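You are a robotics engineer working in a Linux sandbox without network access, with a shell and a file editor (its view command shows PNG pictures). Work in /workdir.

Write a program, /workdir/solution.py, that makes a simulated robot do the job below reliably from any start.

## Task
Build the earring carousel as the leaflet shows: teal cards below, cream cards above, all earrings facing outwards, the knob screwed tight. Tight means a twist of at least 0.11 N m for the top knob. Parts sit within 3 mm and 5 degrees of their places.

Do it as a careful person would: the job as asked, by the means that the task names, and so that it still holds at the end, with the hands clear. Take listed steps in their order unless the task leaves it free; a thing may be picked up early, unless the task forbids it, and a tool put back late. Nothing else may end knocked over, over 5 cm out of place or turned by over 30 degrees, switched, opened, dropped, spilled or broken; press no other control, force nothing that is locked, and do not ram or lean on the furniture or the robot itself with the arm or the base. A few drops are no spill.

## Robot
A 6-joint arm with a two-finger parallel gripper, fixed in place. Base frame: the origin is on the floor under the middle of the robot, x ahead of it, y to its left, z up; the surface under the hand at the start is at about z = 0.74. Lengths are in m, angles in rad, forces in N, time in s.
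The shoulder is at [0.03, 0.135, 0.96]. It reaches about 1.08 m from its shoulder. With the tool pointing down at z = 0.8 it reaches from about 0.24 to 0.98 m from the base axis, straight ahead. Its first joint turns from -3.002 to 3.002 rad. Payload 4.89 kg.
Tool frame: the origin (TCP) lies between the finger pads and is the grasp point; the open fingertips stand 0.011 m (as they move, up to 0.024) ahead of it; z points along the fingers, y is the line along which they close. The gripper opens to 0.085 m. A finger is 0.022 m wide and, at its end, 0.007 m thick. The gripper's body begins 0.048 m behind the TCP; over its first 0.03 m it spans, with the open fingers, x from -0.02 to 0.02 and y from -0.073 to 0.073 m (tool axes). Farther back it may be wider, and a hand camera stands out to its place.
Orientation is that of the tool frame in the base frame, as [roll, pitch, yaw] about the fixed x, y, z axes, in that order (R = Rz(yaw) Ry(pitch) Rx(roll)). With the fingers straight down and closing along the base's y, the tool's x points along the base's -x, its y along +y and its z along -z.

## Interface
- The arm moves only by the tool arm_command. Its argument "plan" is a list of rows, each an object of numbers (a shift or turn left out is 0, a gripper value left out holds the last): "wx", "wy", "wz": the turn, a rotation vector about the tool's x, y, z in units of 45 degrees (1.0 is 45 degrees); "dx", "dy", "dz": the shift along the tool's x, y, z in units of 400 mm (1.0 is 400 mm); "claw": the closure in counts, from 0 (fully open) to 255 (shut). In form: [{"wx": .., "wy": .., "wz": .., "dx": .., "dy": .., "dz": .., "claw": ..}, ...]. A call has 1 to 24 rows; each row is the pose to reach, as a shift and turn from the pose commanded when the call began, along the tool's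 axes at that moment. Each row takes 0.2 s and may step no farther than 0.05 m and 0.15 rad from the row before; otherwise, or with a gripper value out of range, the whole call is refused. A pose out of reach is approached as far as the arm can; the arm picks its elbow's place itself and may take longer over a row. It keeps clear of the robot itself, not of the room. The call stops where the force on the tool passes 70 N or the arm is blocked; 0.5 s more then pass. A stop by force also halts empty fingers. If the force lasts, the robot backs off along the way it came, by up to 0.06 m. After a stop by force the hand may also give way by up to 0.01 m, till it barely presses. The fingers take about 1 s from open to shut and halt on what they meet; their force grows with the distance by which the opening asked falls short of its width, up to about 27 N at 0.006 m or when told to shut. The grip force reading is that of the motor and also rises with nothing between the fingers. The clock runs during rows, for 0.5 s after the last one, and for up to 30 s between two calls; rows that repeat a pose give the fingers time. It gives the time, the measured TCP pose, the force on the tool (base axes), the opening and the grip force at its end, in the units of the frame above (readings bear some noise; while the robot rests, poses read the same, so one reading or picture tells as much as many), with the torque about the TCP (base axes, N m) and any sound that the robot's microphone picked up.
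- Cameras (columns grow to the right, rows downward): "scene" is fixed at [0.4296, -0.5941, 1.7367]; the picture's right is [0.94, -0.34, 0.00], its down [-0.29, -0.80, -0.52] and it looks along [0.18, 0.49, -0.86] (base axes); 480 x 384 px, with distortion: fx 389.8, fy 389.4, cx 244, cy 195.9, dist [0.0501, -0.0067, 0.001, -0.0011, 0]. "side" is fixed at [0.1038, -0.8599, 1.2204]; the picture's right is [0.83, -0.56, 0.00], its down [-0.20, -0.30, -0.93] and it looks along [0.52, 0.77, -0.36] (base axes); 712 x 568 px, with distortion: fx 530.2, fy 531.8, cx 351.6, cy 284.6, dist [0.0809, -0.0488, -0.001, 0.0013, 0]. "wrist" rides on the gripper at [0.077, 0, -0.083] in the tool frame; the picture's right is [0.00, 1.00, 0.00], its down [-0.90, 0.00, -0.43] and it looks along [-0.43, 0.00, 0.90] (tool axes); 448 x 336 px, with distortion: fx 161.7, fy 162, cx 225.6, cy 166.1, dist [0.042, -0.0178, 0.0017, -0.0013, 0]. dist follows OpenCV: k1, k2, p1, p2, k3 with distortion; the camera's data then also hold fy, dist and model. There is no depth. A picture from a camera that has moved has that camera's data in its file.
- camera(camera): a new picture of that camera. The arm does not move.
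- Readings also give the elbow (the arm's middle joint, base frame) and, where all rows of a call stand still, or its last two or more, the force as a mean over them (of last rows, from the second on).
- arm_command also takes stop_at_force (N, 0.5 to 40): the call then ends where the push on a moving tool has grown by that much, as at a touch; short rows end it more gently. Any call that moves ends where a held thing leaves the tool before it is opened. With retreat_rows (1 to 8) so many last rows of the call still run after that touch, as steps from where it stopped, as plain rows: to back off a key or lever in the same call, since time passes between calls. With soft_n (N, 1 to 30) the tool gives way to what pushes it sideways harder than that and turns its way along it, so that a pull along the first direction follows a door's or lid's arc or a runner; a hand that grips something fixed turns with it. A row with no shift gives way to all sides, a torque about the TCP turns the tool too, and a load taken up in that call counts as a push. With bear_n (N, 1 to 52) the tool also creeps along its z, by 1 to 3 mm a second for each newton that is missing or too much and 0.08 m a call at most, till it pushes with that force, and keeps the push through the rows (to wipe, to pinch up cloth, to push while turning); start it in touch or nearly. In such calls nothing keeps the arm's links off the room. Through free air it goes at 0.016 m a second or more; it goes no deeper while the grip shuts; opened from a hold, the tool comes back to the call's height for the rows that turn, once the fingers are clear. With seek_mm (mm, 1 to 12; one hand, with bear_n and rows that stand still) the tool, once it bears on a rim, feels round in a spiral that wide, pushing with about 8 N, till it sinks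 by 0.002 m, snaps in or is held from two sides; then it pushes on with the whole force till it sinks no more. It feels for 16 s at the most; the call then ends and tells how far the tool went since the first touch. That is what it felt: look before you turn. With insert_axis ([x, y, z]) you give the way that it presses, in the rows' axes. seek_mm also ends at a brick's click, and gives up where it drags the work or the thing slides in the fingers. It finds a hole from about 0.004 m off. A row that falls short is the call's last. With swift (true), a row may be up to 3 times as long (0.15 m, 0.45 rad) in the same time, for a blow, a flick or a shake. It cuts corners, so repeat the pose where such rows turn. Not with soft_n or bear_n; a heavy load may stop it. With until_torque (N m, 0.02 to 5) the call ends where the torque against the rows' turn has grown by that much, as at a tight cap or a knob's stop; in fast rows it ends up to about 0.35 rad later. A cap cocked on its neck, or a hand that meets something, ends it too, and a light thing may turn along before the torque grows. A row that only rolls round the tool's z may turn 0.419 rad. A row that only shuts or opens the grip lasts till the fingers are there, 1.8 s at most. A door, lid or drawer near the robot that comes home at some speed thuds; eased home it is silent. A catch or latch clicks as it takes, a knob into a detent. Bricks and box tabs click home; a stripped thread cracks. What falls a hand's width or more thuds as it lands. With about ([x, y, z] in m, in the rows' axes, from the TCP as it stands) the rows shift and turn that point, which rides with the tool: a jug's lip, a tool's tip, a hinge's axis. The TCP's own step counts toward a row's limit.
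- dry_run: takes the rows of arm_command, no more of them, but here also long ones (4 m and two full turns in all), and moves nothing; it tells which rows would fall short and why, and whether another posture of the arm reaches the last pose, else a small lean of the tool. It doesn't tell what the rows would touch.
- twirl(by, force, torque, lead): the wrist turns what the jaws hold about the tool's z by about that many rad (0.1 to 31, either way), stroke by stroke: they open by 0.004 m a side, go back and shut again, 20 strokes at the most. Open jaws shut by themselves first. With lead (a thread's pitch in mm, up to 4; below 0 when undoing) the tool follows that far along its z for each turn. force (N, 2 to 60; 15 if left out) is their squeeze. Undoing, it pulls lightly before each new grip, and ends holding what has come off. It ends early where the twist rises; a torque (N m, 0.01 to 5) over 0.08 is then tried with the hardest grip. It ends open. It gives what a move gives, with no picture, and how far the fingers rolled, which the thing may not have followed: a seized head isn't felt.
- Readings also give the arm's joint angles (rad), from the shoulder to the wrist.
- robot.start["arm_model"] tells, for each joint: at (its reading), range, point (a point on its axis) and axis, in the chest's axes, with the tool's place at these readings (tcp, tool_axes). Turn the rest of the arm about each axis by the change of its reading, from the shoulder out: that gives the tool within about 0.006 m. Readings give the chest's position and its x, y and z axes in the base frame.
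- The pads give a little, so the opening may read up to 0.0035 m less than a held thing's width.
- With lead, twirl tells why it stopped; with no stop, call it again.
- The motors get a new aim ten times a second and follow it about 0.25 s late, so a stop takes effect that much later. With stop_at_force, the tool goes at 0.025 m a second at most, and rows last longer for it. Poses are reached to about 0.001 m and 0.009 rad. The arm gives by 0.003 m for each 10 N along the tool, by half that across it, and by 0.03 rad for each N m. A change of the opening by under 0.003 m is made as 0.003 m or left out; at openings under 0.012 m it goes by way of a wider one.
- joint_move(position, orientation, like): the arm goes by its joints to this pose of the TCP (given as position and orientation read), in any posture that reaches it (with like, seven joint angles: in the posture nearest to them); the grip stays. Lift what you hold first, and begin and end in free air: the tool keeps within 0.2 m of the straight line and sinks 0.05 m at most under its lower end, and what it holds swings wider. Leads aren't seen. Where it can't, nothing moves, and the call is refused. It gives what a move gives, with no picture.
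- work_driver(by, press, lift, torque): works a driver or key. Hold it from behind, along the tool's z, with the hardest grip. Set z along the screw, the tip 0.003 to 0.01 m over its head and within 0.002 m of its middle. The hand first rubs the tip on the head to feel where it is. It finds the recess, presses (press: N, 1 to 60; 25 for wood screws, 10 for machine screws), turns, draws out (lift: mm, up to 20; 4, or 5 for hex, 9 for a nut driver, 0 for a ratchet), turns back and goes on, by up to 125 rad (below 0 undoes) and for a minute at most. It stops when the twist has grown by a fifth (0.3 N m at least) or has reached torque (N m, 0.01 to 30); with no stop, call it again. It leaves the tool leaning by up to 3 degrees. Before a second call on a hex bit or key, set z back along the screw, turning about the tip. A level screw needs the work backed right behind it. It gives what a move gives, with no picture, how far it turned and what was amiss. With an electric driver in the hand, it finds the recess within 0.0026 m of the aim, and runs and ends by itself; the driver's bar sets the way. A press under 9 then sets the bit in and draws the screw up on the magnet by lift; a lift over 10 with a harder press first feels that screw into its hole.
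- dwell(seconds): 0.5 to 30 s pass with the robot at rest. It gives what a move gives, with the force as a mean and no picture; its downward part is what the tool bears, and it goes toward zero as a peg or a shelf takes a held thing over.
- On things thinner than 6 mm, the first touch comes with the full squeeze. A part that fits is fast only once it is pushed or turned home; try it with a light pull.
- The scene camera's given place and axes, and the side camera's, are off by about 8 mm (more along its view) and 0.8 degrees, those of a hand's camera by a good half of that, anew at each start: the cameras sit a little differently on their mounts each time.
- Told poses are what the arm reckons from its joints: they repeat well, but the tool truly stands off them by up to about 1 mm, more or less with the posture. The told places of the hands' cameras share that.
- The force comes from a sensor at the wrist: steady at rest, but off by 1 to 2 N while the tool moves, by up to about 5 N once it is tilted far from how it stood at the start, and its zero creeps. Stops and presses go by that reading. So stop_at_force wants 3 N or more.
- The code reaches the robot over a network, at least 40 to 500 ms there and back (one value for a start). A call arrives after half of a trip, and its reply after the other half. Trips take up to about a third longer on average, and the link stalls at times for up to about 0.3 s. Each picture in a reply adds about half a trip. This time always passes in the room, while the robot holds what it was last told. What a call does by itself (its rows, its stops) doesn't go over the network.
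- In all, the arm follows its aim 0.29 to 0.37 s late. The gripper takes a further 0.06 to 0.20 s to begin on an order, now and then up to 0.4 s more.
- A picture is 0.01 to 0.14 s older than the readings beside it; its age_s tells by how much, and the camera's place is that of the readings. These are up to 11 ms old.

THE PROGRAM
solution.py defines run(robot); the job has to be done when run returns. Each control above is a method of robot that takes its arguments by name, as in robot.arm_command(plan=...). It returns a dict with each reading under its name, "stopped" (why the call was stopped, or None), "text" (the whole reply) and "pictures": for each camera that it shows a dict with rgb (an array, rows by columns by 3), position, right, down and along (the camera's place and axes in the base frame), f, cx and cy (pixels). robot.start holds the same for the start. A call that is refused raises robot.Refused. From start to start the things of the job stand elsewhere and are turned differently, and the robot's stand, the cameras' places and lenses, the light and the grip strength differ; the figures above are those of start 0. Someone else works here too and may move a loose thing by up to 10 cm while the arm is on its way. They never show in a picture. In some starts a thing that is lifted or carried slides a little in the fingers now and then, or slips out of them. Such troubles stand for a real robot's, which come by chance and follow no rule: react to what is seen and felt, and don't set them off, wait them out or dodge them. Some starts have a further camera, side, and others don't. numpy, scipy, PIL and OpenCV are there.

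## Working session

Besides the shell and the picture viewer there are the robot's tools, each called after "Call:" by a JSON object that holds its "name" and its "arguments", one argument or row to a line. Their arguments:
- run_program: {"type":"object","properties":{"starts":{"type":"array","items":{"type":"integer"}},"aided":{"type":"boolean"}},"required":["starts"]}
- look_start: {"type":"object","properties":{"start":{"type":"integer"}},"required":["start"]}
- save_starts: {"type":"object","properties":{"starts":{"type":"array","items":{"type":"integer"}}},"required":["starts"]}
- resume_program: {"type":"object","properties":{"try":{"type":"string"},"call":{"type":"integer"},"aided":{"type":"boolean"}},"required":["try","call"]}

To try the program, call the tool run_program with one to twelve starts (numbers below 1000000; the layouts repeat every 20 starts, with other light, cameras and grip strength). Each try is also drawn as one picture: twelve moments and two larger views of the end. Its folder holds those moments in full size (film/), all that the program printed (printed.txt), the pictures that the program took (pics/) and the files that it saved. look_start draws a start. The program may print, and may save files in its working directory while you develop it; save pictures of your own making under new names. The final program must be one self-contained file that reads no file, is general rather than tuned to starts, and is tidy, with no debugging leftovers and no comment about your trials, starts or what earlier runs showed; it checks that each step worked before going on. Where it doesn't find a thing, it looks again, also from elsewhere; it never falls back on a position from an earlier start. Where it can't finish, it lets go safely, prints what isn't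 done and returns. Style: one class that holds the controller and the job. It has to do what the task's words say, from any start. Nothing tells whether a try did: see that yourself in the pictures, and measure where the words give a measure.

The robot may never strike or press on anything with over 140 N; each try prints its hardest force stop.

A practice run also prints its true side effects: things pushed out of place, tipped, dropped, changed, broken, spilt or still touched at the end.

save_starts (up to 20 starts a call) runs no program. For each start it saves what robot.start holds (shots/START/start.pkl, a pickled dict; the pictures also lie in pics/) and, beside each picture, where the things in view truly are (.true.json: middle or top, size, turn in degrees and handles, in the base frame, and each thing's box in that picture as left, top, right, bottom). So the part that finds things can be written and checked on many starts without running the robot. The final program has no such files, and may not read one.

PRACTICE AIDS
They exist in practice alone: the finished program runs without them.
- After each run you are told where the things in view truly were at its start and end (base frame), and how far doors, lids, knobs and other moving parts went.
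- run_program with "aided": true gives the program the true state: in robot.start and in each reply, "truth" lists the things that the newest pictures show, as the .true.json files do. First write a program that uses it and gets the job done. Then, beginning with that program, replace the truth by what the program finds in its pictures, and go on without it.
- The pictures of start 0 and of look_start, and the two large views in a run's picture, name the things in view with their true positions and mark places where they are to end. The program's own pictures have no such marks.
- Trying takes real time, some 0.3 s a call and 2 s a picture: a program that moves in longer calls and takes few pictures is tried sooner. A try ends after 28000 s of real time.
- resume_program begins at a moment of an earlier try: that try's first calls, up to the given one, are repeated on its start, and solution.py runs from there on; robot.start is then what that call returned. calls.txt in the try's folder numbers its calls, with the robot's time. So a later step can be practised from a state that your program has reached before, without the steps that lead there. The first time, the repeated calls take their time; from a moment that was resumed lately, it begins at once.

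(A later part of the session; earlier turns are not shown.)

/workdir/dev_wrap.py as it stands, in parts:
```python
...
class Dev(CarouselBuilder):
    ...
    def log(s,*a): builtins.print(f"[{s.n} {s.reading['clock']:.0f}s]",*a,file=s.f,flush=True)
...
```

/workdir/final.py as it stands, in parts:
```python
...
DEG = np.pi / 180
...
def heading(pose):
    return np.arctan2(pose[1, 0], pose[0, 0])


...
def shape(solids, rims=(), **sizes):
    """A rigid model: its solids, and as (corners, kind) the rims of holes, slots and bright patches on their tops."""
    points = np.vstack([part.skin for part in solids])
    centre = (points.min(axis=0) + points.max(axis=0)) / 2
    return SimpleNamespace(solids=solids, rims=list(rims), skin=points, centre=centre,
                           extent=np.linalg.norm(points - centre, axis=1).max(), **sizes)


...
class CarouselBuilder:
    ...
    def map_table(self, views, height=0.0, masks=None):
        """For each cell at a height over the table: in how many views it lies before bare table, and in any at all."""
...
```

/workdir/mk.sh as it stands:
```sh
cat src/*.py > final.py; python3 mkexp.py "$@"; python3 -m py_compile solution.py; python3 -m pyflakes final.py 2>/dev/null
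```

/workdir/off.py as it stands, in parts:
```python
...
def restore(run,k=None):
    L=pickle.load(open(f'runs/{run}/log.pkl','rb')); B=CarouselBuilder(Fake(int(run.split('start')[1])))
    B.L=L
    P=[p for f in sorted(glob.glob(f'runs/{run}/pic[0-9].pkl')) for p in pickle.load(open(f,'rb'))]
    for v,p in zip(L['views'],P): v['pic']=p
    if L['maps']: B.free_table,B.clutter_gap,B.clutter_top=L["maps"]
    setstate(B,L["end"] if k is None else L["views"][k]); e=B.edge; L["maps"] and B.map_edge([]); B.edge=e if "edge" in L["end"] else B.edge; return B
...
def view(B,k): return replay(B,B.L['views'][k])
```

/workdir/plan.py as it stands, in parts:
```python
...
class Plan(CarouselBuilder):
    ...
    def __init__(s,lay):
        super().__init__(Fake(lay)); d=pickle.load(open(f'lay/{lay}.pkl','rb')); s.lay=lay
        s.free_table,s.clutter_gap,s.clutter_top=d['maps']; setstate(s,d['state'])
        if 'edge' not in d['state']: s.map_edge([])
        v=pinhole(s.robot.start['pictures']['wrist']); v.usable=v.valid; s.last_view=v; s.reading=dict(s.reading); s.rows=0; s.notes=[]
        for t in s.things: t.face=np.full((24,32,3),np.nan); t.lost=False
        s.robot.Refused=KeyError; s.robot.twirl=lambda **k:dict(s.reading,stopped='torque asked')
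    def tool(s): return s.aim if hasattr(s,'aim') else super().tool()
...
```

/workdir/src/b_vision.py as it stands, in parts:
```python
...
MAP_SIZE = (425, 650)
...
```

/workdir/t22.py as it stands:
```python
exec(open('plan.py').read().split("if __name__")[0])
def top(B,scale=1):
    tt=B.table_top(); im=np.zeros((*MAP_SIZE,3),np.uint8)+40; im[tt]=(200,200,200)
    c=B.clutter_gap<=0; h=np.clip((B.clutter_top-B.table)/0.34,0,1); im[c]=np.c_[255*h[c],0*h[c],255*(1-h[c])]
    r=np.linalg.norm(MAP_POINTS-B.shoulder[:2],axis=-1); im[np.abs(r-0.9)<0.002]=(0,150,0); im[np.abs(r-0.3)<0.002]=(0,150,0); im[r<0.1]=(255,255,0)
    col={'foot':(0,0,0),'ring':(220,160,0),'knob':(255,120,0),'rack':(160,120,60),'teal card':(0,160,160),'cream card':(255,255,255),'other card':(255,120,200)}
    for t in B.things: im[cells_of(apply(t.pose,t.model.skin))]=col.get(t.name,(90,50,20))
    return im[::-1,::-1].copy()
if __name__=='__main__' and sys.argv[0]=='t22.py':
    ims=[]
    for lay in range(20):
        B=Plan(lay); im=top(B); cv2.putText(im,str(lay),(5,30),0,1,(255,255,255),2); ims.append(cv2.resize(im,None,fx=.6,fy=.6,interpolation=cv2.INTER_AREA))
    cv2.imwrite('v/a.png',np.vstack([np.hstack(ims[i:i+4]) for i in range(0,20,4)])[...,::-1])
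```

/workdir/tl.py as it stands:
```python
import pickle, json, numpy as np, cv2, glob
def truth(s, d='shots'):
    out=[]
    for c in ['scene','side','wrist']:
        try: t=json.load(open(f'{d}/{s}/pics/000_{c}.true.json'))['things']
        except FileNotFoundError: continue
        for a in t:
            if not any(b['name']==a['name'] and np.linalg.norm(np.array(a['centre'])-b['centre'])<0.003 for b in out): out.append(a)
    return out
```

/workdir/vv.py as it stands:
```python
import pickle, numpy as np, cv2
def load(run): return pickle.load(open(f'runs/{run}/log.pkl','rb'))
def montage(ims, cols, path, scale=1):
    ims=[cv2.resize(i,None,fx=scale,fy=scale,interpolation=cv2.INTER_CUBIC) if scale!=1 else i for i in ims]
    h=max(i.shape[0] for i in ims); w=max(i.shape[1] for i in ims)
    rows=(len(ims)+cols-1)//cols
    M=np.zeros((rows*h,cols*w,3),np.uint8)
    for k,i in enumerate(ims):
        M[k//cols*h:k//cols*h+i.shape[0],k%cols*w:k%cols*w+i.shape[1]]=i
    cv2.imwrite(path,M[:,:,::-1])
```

View /workdir/v/a.png

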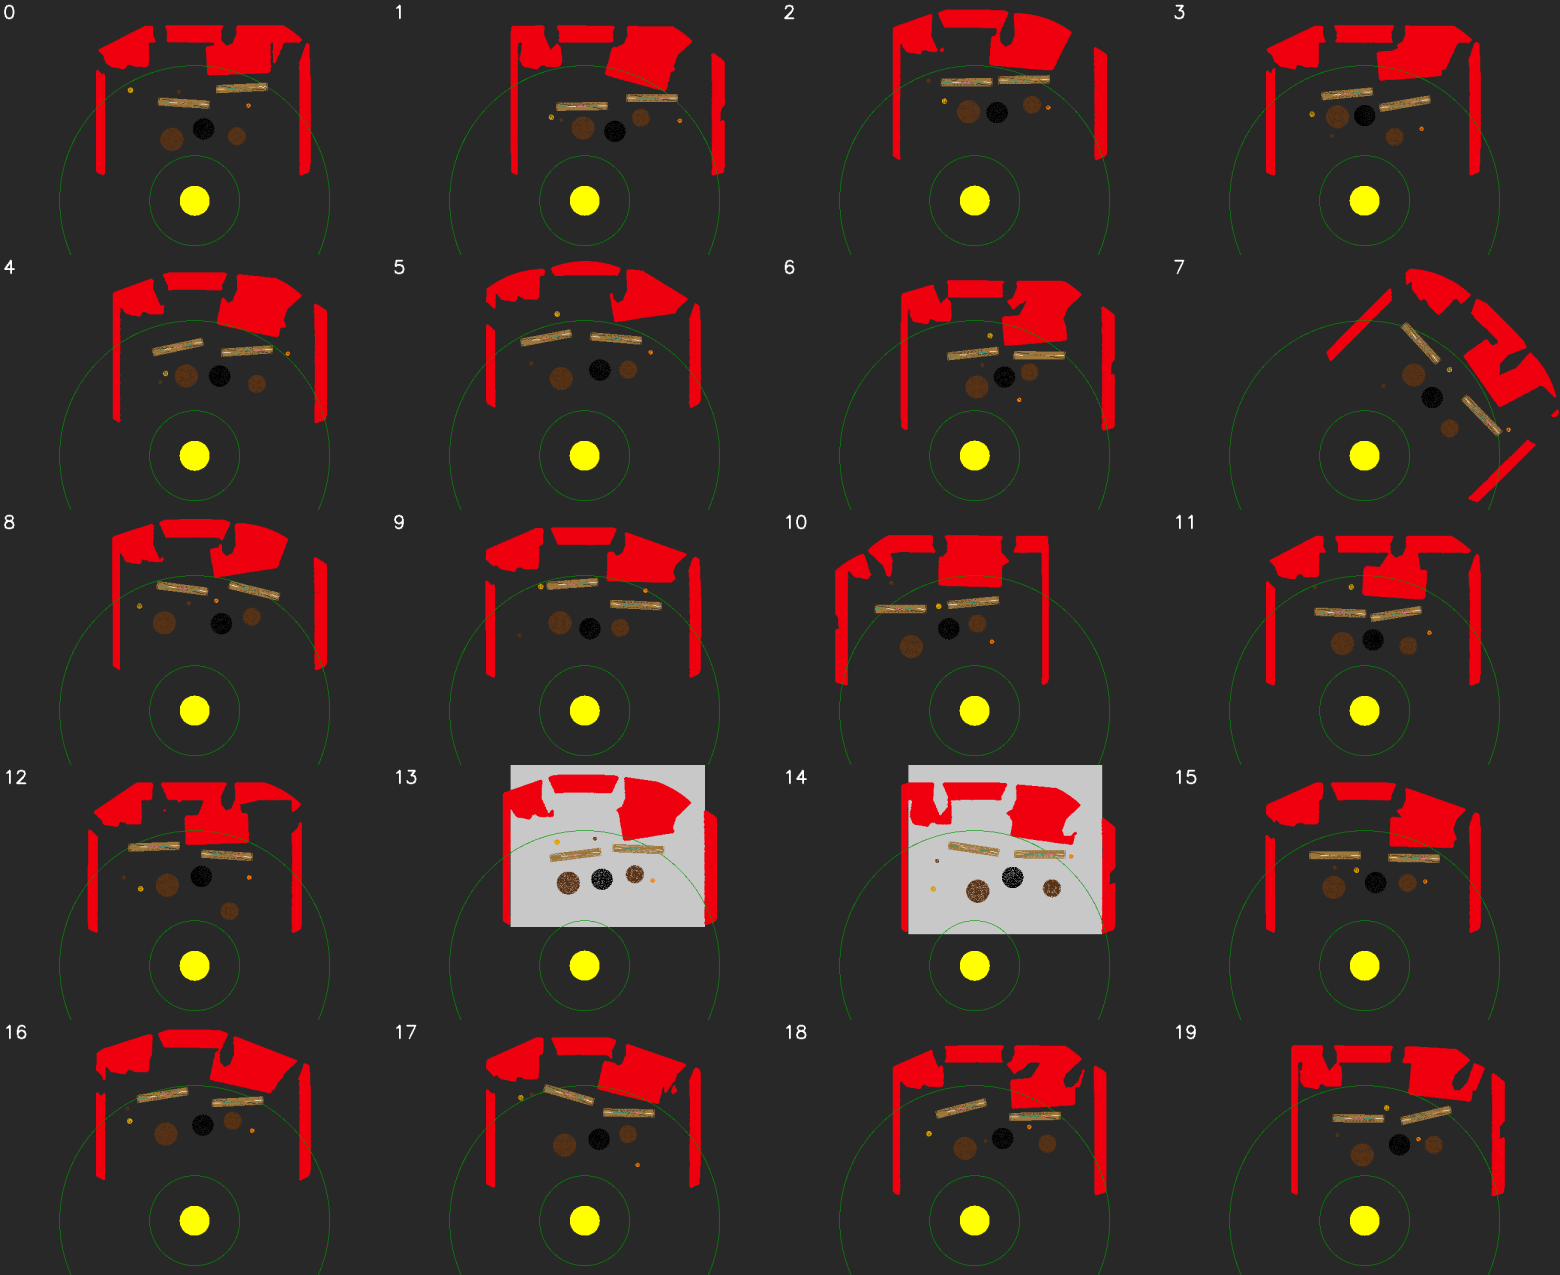

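```bash
cd /workdir; sed -i "s/if 'edge' not in d\['state'\]: s.map_edge(\[\])/s.map_edge([]); s.edge=d['state'].get('edge',s.edge)/" plan.py
(python3 plan.py 0 1 2 3 4 5 6 7 8 9 > p_a.txt 2>&1 &) ; python3 plan.py 10 11 12 13 14 15 16 17 18 19 > p_b.txt 2>&1; sleep 20; cat p_a.txt p_b.txt
```

```text
0 rows 1523 t 25 ri48 la40 te40 te40 te40 te40 sp40 sm0 kn0 cr30 cr30 cr30 cr15
1 rows 1460 t 22 ri40 la40 te40 te40 te40 te40 sp40 sm0 kn0 MOVEC0 cr15 cr30 cr30 cr30
2 rows 1467 t 20 ri48 la48 te40 te40 te40 te40 sp40 sm0 kn0 MOVEC0 cr30 cr30 cr30 cr30
3 rows 1443 t 24 ri48 la48 te40 te40 te40 te40 sp40 sm0 kn0 cr30 cr30 cr30 cr30
4 rows 1543 t 24 ri40 la48 te40 te40 te40 te40 sp40 sm0 kn15 MOVE1 kn0 cr30 cr30 cr30 cr30
5 rows 1507 t 22 ri40 la48 te40 te40 te40 te40 sp40 sm0 kn0 cr30 cr30 cr30 cr30
6 rows 1439 t 21 ri40 la40 te30 te40 te40 te40 sp40 sm0 kn0 cr30 cr30 cr30 cr30
7 rows 1509 t 20 ri48 la48 te40 te40 te40 te40 sp40 sm0 kn30 MOVE1 kn0 cr30 cr30 cr30 cr30
8 rows 1545 t 21 ri48 la48 te40 te0 MOVEC1 te40 te40 te40 sp40 sm0 kn0 cr30 cr30 cr30 cr30
9 rows 1511 t 22 ri40 la48 te40 te40 te40 te40 sp40 sm0 kn15 MOVE1 kn0 cr30 cr30 cr30 cr30
10 rows 1479 t 22 ri40 la48 te40 te40 te40 te40 sp40 sm0 kn0 cr30 cr30 cr30 cr30
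11 rows 1556 t 23 ri40 la40 te40 te40 te40 te40 sp40 sm0 kn0 cr30 cr15 cr30 cr30
12 rows 1495 t 20 ri48 la48 te40 te40 te40 te30 sp40 sm0 kn0 cr30 cr30 cr30 cr40
13 rows 1471 t 22 ri48 la48 MOVEC0 te30 MOVEC0 te48 te40 te40 sp40 sm0 kn0 cr30 cr30 cr30 cr30
14 rows 1535 t 23 ri48 la40 te30 te30 te40 te40 sp40 sm0 kn48 MOVE1 kn0 cr30 cr30 cr30 cr30
15 rows 1494 t 21 ri48 la48 te40 te40 te40 te40 sp40 sm0 kn0 cr30 cr30 cr40 cr30
16 rows 1451 t 21 ri48 la48 te40 te40 te30 te40 sp40 sm0 kn0 cr40 cr30 cr30 cr30
17 rows 1503 t 24 ri48 la48 te40 te40 te40 te40 unreach [ 0.71 -0.2   1.23] sp40 sm0 kn0 cr30 cr30 cr30 cr30
18 rows 1503 t 23 ri48 la48 MOVEC0 te30 te40 MOVEC0 te40 te40 sp40 sm0 kn0 MOVEC0 cr15 cr30 cr30 cr30
19 rows 1481 t 21 ri40 la40 te40 te30 te40 te40 sp40 sm0 kn0 cr30 cr15 cr30 cr30
```

```bash
cd /workdir; ls runs/042_start47 runs/043_start7; grep -n "STEP\|PRINT\|POKE\|DRAG\|LOCATED\|INJECT\|rehearse\|PICK" runs/042_start47/log.txt | cut -c1-200 | head -80
```

```text
runs/042_start47:
calls.txt
film.png
log.txt
printed.txt
solution.py

runs/043_start7:
calls.txt
film
film.png
log.pkl
log.txt
pic0.pkl
pics
printed.txt
solution.py
1:[0 0s] STEP 0 finding the parts
30:[27 96s] STEP 1 the ring
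31:[27 96s] PICK ring tilt 40 gyaw -112.5 roll 1.1 span 0.65 gaps [20.  20.   9.7 17.7 20.  10.  20. ]
43:[45 133s] STEP 2 the large tier
44:[45 133s] PICK large tier tilt 40 gyaw -90.0 roll 1.9 span 0.58 gaps [20. 20. 20. 20. 20. 20. 20.]
57:[63 174s] STEP 3 teal card 1
61:[65 179s] PICK teal card tilt 40 gyaw -90.0 roll -1.3 span 0.72 gaps [20.  20.  18.3 20.  20.  20.  20. ]
65:[71 190s]    INJECT teal card row 7 of 24
68:[73 196s] PRINT Setback at teal card 1: the arm stopped in row 0: the held thing left the tool.
72:[79 207s]   LOCATED teal card at [ 641.9 -199.     1. ] lean 90 x_up -1.00 top 134 base None err [-0.1 -0.  -0.8] yaw -2.1 tilt 90
73:[79 207s] PRINT Setback at teal card 1: there is no clear way to take the teal card.
74:[81 214s] PRINT Setback at teal card 1: there is no clear way to take the teal card.
75:[83 218s] PRINT Setback at teal card 1: there is no clear way to take the teal card.
76:[85 223s] PRINT Setback at teal card 1: there is no clear way to take the teal card.
77:[87 228s] PRINT Setback at teal card 1: there is no clear way to take the teal card.
78:[89 233s] PRINT Setback at teal card 1: there is no clear way to take the teal card.
79:[91 238s] PRINT Setback at teal card 1: there is no clear way to take the teal card.
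80:[91 238s] STEP 4 teal card 2
84:[93 244s] PICK teal card tilt 40 gyaw -90.0 roll -1.7 span 0.68 gaps [20.  20.  18.6 20.  20.  20.  20. ]
94:[108 272s] STEP 5 teal card 3
98:[110 275s] PICK teal card tilt 30 gyaw 90.0 roll 1.1 span 0.68 gaps [20.  20.  20.  20.  20.  20.  -9.8]
102:[116 287s]    INJECT teal card row 16 of 24
105:[118 293s] PRINT Setback at teal card 3: the arm stopped in row 0: the held thing left the tool.
109:[124 303s]   LOCATED teal card at [ 372.3 -623.2    1. ] lean 90 x_up -1.00 top -126 base None err [ 0.3 -0.2 -0.8] yaw -38.3 tilt 90
110:[124 303s] PRINT Setback at teal card 3: there is no clear way to take the teal card.
111:[126 310s] PRINT Setback at teal card 3: there is no clear way to take the teal card.
112:[128 315s] PRINT Setback at teal card 3: there is no clear way to take the teal card.
113:[130 320s] PRINT Setback at teal card 3: there is no clear way to take the teal card.
114:[132 325s] PRINT Setback at teal card 3: there is no clear way to take the teal card.
115:[134 331s] PRINT Setback at teal card 3: there is no clear way to take the teal card.
116:[136 336s] PRINT Setback at teal card 3: there is no clear way to take the teal card.
117:[136 336s] STEP 6 teal card 4
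121:[138 342s] PICK teal card tilt 30 gyaw 90.0 roll 1.1 span 0.66 gaps [20.  20.  20.  20.  20.  20.  10.6]
131:[155 380s] STEP 7 the spacer
132:[155 380s] PICK spacer tilt 40 gyaw -135.0 roll 2.3 span 0.48 gaps [20. 20. 20. 20. 20. 20. 20.]
144:[173 416s] STEP 8 the check of the teal cards
153:[182 438s] STEP 9 the small tier
154:[182 438s] PICK small tier tilt 0 gyaw 45.0 roll -1.5 span 0.49 gaps [20. 20. 20. 20. 20. 20. 20.]
167:[200 471s] STEP 10 the knob
168:[200 471s]   POKE False False from at [ 235.9 -959.2    9. ] lean 0 x_up 0.00 top 0 base None e
169:[200 471s] PRINT Setback at the knob: there is no clear way to take the knob.
170:[202 476s]   POKE False False from at [ 235.9 -959.2    9. ] lean 0 x_up 0.00 top 0 base None e
171:[202 476s] PRINT Setback at the knob: there is no clear way to take the knob.
172:[204 484s]   POKE False False from at [ 235.9 -959.2    9. ] lean 0 x_up 0.00 top 0 base None e
173:[204 484s] PRINT Setback at the knob: there is no clear way to take the knob.
174:[206 490s]   POKE False False from at [ 235.9 -959.2    9. ] lean 0 x_up 0.00 top 0 base None e
175:[206 490s] PRINT Setback at the knob: there is no clear way to take the knob.
176:[208 496s]   POKE False False from at [ 235.9 -959.2    9. ] lean 0 x_up 0.00 top 0 base None e
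177:[208 496s] PRINT Setback at the knob: there is no clear way to take the knob.
178:[210 502s]   POKE False False from at [ 235.9 -959.2    9. ] lean 0 x_up 0.00 top 0 base None e
179:[210 502s] PRINT Setback at the knob: there is no clear way to take the knob.
180:[212 510s]   POKE False False from at [ 235.9 -959.2    9. ] lean 0 x_up 0.00 top 0 base None e
181:[212 510s] PRINT Setback at the knob: there is no clear way to take the knob.
182:[214 517s]   POKE False False from at [ 235.9 -959.2    9. ] lean 0 x_up 0.00 top 0 base None e
183:[214 517s] PRINT Setback at the knob: there is no clear way to take the knob.
184:[214 517s] STEP 11 cream card 1
188:[216 526s] PICK cream card tilt 30 gyaw -90.0 roll -1.4 span 0.71 gaps [20. 20. 20. 20. 20. 20. 20.]
192:[222 536s]    INJECT cream card row 9 of 21
195:[224 541s] PRINT Setback at cream card 1: the arm stopped in row 0: the held thing left the tool.
199:[230 551s]   LOCATED cream card at [ 590.7 -276.6    1. ] lean 90 x_up -1.00 top 117 base None err [ 0.7  0.4 -0.8] yaw -11.1 tilt 90
200:[230 551s] PRINT Setback at cream card 1: there is no clear way to take the cream card.
201:[232 557s] PRINT Setback at cream card 1: there is no clear way to take the cream card.
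202:[234 562s] PRINT Setback at cream card 1: there is no clear way to take the cream card.
203:[236 568s] PRINT Setback at cream card 1: there is no clear way to take the cream card.
204:[238 572s] PRINT Setback at cream card 1: there is no clear way to take the cream card.
205:[240 578s] PRINT Setback at cream card 1: there is no clear way to take the cream card.
206:[242 584s] PRINT Setback at cream card 1: there is no clear way to take the cream card.
207:[242 584s] STEP 12 cream card 2
211:[244 592s] PRINT Setback at cream card 2: there is no clear way to take the cream card.
215:[248 596s] PRINT Setback at cream card 2: there is no clear way to take the cream card.
219:[252 601s] PRINT Setback at cream card 2: there is no clear way to take the cream card.
223:[256 606s] PRINT Setback at cream card 2: there is no clear way to take the cream card.
227:[260 610s] PRINT Setback at cream card 2: there is no clear way to take the cream card.
231:[264 615s] PRINT Setback at cream card 2: there is no clear way to take the cream card.
235:[268 620s] PRINT Setback at cream card 2: there is no clear way to take the cream card.
239:[272 624s] PRINT Setback at cream card 2: there is no clear way to take the cream card.
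240:[272 624s] STEP 13 cream card 3
244:[274 626s] PRINT Setback at cream card 3: there is no clear way to take the cream card.
248:[278 631s] PRINT Setback at cream card 3: there is no clear way to take the cream card.
252:[282 636s] PRINT Setback at cream card 3: there is no clear way to take the cream card.
```

```bash
cd /workdir; sed -n 1,30p runs/042_start47/log.txt | cut -c1-200; sh mk.sh "dict(steps=1,limit=120)"
```

```text
[0 0s] STEP 0 finding the parts
[16 39s]   spot foot 0.62 err [ 1.   3.8 -0.5] yaw 0.0 tilt 0
[16 39s]   spot large tier 0.45 err [-4.   2.7  0. ] yaw -0.3 tilt 0
[16 39s]   spot small tier 0.52 err [-2.6  3.7  0. ] yaw -0.6 tilt 0
[16 39s]   spot large tier 0.45 err [-4.   2.7  0. ] yaw -0.3 tilt 0
[16 39s]   spot small tier 0.52 err [-2.6  3.7  0. ] yaw -0.6 tilt 0
[16 39s]   spot large tier 0.45 err [-4.   2.7  0. ] yaw -0.3 tilt 0
[16 39s]   calib 0.99 [-1.   1.1  8.  -0.1 -0.6  1.3] 0.7402
[16 39s]   spot rack 0.96 
[16 39s]   spot rack 0.96 
[16 39s]   spot rack 0.94 
[23 78s]   calib 0.97 [-1.6 -0.8  7.5 -2.1  2.2  1.4] 0.7402
[23 78s]   spot ring 0.91 err [0.3 0.6 0.2] yaw 0.0 tilt 0
[23 78s]   spot spacer 0.85 err [0.5 0.4 0.7] yaw 0.0 tilt 0
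[23 78s]   spot knob 0.71 err [1.9 1.8 0.2] yaw 0.0 tilt 0
[23 78s]   spot spacer 0.85 err [0.5 0.4 0.7] yaw 0.0 tilt 0
[23 78s]   spot knob 0.71 err [1.9 1.8 0.2] yaw 0.0 tilt 0
[23 78s]   spot knob 0.71 err [1.9 1.8 0.2] yaw 0.0 tilt 0
[25 90s]   measure rack v [11] True 56/56 move [-0.6  0.7  0.   0.   0.  -0.1] err [0.1 0.2 0.7] yaw 0.0 tilt 0
[27 96s]   measure rack v [12] True 55/56 move [-0.3  0.3  0.   0.   0.   0. ] err [-0.1  0.2  0.7] yaw 0.0 tilt 0
[27 96s] found ['c', 't', 't', 'o', 'c', 't', 'c', 'o', 't', 'c']
[27 96s]     foot err [ 0.2  0.6 -0.3] yaw 0.0 tilt 0
[27 96s]     small tier err [ 0.3 -0.   0.2] yaw -0.1 tilt 0
[27 96s]     large tier err [-0.3  0.4  0.2] yaw 0.2 tilt 0
[27 96s]     rack err [-481.9 -406.8    0.7] yaw 0.0 tilt 0
[27 96s]     rack err [-0.1  0.2  0.7] yaw 0.0 tilt 0
[27 96s]     ring err [0.3 0.6 0.2] yaw 0.0 tilt 0
[27 96s]     spacer err [0.5 0.4 0.7] yaw 0.0 tilt 0
[27 96s]     knob err [1.9 1.8 0.2] yaw 0.0 tilt 0
[27 96s] STEP 1 the ring
```

Call:
{"name": "run_program", "arguments": {
  "starts": [47,27],
  "aided": true
}}

```text
start 47: the program ran to its end; ended at 79 s after 27 calls; force stops 0; side effects: none; picture: runs/044_start47/film.png
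truly, at the start (base frame, m): carousel foot middle [0.448, -0.451, 0.842], turned -22.0 degrees; bearing ring middle [0.634, -0.566, 0.745], turned -15.0 degrees; spacer tube middle [0.526, -0.125, 0.767], turned 50.0 degrees; large tier middle [0.599, -0.327, 0.76], turned 135.0 degrees; earring card middle [0.909, -0.282, 0.782], turned -137.0 degrees; earring card middle [0.759, -0.42, 0.782], turned -137.0 degrees; earring card middle [0.375, -0.733, 0.782], turned -136.0 degrees; earring card middle [0.326, -0.78, 0.782], turned -136.0 degrees; small tier middle [0.242, -0.567, 0.775], turned -41.0 degrees; earring card middle [0.859, -0.328, 0.782], turned -137.0 degrees; earring card middle [0.709, -0.466, 0.782], turned -137.0 degrees; earring card middle [0.424, -0.685, 0.782], turned -136.0 degrees; earring card middle [0.229, -0.875, 0.782], turned -136.0 degrees; top knob middle [0.234, -0.961, 0.749], turned -102.0 degrees
truly, at the end (base frame, m): carousel foot middle [0.448, -0.451, 0.842], turned -22.0 degrees; bearing ring middle [0.634, -0.566, 0.745], turned -15.0 degrees; spacer tube middle [0.526, -0.125, 0.767], turned 50.0 degrees; large tier middle [0.599, -0.327, 0.76], turned 135.0 degrees; earring card middle [0.909, -0.282, 0.782], turned -137.0 degrees; earring card middle [0.759, -0.42, 0.782], turned -137.0 degrees; earring card middle [0.375, -0.733, 0.782], turned -136.0 degrees; earring card middle [0.326, -0.78, 0.782], turned -136.0 degrees; small tier middle [0.242, -0.567, 0.775], turned -41.0 degrees; earring card middle [0.859, -0.328, 0.782], turned -137.0 degrees; earring card middle [0.709, -0.466, 0.782], turned -137.0 degrees; earring card middle [0.424, -0.685, 0.782], turned -136.0 degrees; earring card middle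 [0.229, -0.875, 0.782], turned -136.0 degrees; top knob middle [0.234, -0.961, 0.749], turned -102.0 degrees; earring card middle [0.809, -0.374, 0.782], turned -137.0 degrees; card rack middle [0.81, -0.375, 0.751], turned -137.0 degrees
The carousel is built.

start 27: the program ran to its end; ended at 84 s after 27 calls; force stops 0; side effects: none; picture: runs/044_start27/film.png
truly, at the start (base frame, m): carousel foot middle [0.448, -0.451, 0.842], turned -22.0 degrees; bearing ring middle [0.634, -0.566, 0.745], turned -15.0 degrees; spacer tube middle [0.526, -0.125, 0.767], turned 50.0 degrees; large tier middle [0.599, -0.327, 0.76], turned 135.0 degrees; earring card middle [0.909, -0.282, 0.782], turned -137.0 degrees; earring card middle [0.759, -0.42, 0.782], turned -137.0 degrees; earring card middle [0.375, -0.733, 0.782], turned -136.0 degrees; earring card middle [0.326, -0.78, 0.782], turned -136.0 degrees; small tier middle [0.242, -0.567, 0.775], turned -41.0 degrees; earring card middle [0.859, -0.328, 0.782], turned -137.0 degrees; earring card middle [0.709, -0.466, 0.782], turned -137.0 degrees; earring card middle [0.424, -0.685, 0.782], turned -136.0 degrees; earring card middle [0.229, -0.875, 0.782], turned -136.0 degrees; top knob middle [0.234, -0.961, 0.749], turned -102.0 degrees
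truly, at the end (base frame, m): carousel foot middle [0.448, -0.451, 0.842], turned -22.0 degrees; bearing ring middle [0.634, -0.566, 0.745], turned -15.0 degrees; spacer tube middle [0.526, -0.125, 0.767], turned 50.0 degrees; large tier middle [0.599, -0.327, 0.76], turned 135.0 degrees; earring card middle [0.909, -0.282, 0.782], turned -137.0 degrees; earring card middle [0.759, -0.42, 0.782], turned -137.0 degrees; earring card middle [0.375, -0.733, 0.782], turned -136.0 degrees; earring card middle [0.326, -0.78, 0.782], turned -136.0 degrees; small tier middle [0.242, -0.567, 0.775], turned -41.0 degrees; earring card middle [0.859, -0.328, 0.782], turned -137.0 degrees; earring card middle [0.709, -0.466, 0.782], turned -137.0 degrees; earring card middle [0.424, -0.685, 0.782], turned -136.0 degrees; earring card middle [0.229, -0.875, 0.782], turned -136.0 degrees; top knob middle [0.234, -0.961, 0.749], turned -102.0 degrees; earring card middle [0.809, -0.374, 0.782], turned -137.0 degrees; card rack middle [0.811, -0.375, 0.751], turned -137.0 degrees
The carousel is built.
```

```bash
cd /workdir; cat > t23.py <<'E'
exec(open('t22.py').read().split("if __name__=='__main__' and sys.argv[0]=='t22.py'")[0])
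ims=[]
for r in '044_start47','044_start27','043_start7':
    B=restore(r); print(B.edge[:3,3],heading(B.edge)/DEG,B.edge_length); im=top(B); ft=B.free_table[::-1,::-1]; im[ft&(im[...,0]==40)]=(0,90,0); im[~ft&(im[...,0]==200)]=(150,150,150); ims.append(im)
cv2.imwrite('v/a.png',np.hstack(ims)[...,::-1])
E
python3 t23.py
```

```text
[ 0.21 -0.21  0.74] 135.19963760211436 1.297323570349572
[ 0.23 -0.23  0.74] 135.03082011722216 1.2991109685034914
[ 0.23 -0.23  0.74] 134.94257927801863 1.2954225223672826
```

View /workdir/v/a.png

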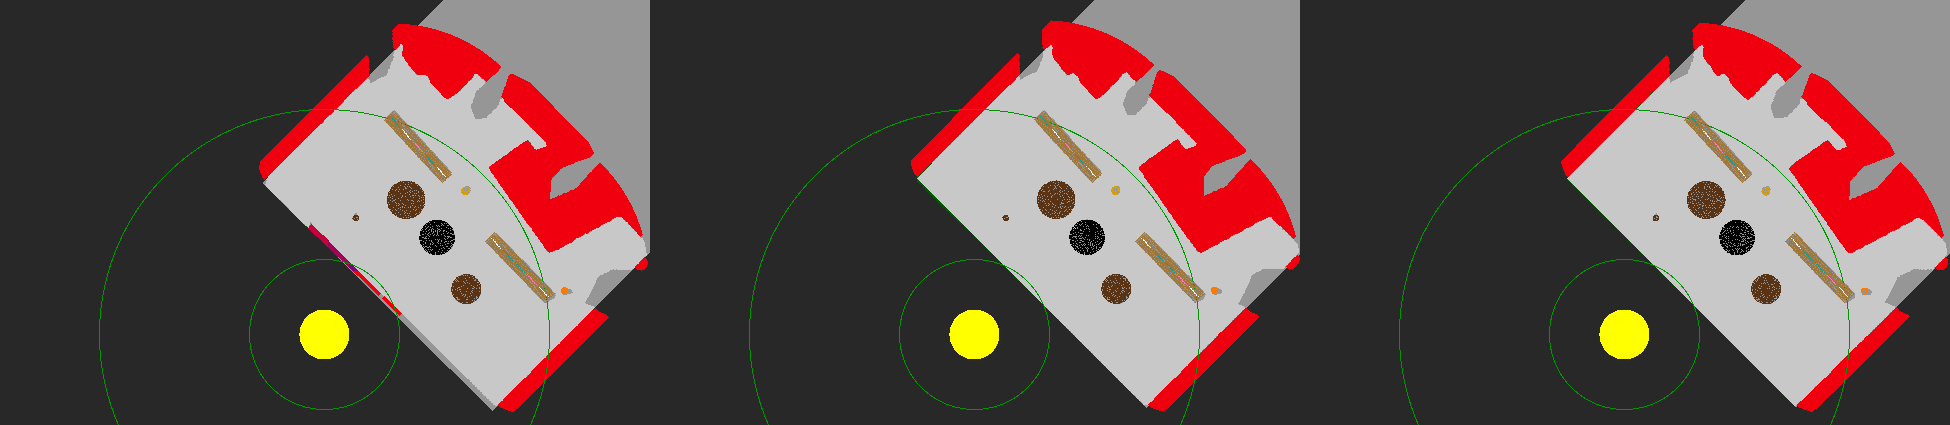

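```bash
cd /workdir; cat > savelay.py <<'E'
exec(open('off.py').read())
for r in sys.argv[1:]:
    L=pickle.load(open(f'runs/{r}/log.pkl','rb')); n=int(r.split('start')[1])
    ks=[k for k,v in enumerate(L['views']) if len(v['things'])==18 and v['tag']=='grasp']
    e=L['views'][ks[0]] if ks else L['end']
    pickle.dump(dict(run=r,state={a:b for a,b in e.items() if a not in('pic','truth')},maps=(L['maps'][0],L['maps'][1].astype(np.float32),L['maps'][2].astype(np.float32))),open(f'lay/{n}.pkl','wb'))
E
python3 savelay.py 044_start47 044_start27; python3 plan.py 47 27
cat > t24.py <<'E'
exec(open('off.py').read())
B=restore('044_start47'); V=[view(B,k) for k in range(8)]
bare,seen=B.map_table(V)
im=np.zeros((*MAP_SIZE,3),np.uint8); im[...,0]=np.clip(seen*60,0,255); im[...,1]=np.clip(bare*80,0,255); im[...,2]=B.free_table*200
im=cv2.resize(im[::-1,::-1][100:,200:],None,fx=2,fy=2,interpolation=cv2.INTER_NEAREST)
ims=[np.hstack([np.clip(v.rgb,0,255).astype(np.uint8),np.dstack([v.table*255]*3).astype(np.uint8)]) for v in V]
print([(v.tool[:2,3].round(2)) for v in V])
a=np.vstack([ims[k] for k in range(8) if np.hypot(*V[k].tool[:2,3])<0.6]); 
H=max(a.shape[0],im.shape[0]); pad=lambda x:np.pad(x,((0,H-x.shape[0]),(0,0),(0,0)))
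cv2.imwrite('v/a.png',np.hstack([pad(im),pad(a)])[...,::-1])
E
python3 t24.py; grep -n "def bare_table" -A16 src/b_vision.py
```

```text
47 rows 1163 t 21 ri40 la40 te40 te40 MOVEC0 te30 unreach [ 0.38 -0.61  1.24] te30 MOVEC1 te40 sp40 unreach [ 0.46 -0.45  1.02] sm0 MOVE0 MOVE0 POKE0 FAIL the knob: there is no clear way to take the knob cr30 MOVEC0 MOVEC0 FAIL cream card 2: there is no clear way to take the cream card MOVEC0 MOVEC0 FAIL cream card 3: there is no clear way to take the cream card MOVEC0 MOVEC0 FAIL cream card 4: there is no clear way to take the cream card MOVEC0 MOVEC0 FAIL the check of the cream cards: there is no clear way to take the cream card
27 rows 1536 t 19 ri48 la48 te40 te40 te40 te40 sp40 sm0 kn30 MOVE1 kn0 cr30 cr30 cr30 cr30
[array([ 0.14, -0.44]), array([ 0.33, -0.73]), array([ 0.57, -0.56]), array([ 0.37, -0.27]), array([ 0.74, -0.3 ]), array([0.8, 0. ]), array([0.46, 0.  ]), array([0.14, 0.44])]
301:def bare_table(rgb, usable):
302-    """The pixels that show the bare table."""
303-    def alike(change, darkest):
304-        bright = change.mean(axis=-1)
305-        return ((change @ [1, 0, -1] < 0.11) & (np.abs(change @ [1, -2, 1]) < 0.16) & (change @ [1, 0, -1] > -0.3)
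306-                & (bright > darkest) & (bright < 0.3))
307-
308-    smooth, regions, _, tones = even_regions(rgb, usable)
309-    usual = np.log(TABLE_COLOUR + 12)
310-    core = np.isin(regions, [k for k in tones if alike(tones[k] - usual, -0.55)])
311-    weight = cv2.GaussianBlur(core.astype(np.float32), (0, 0), 5)[..., None]
312-    nearby = (cv2.GaussianBlur(smooth * core[..., None], (0, 0), 5) + 1e-3 * usual) / (weight + 1e-3)
313-    sharp = cv2.GaussianBlur(np.log(np.maximum(rgb, 0) + 12), (0, 0), 0.8)
314-    table = ndimage.binary_opening(usable & alike(sharp - nearby, -0.42))
315-    return ndimage.binary_propagation(core & table, mask=table)
316-
317-
```

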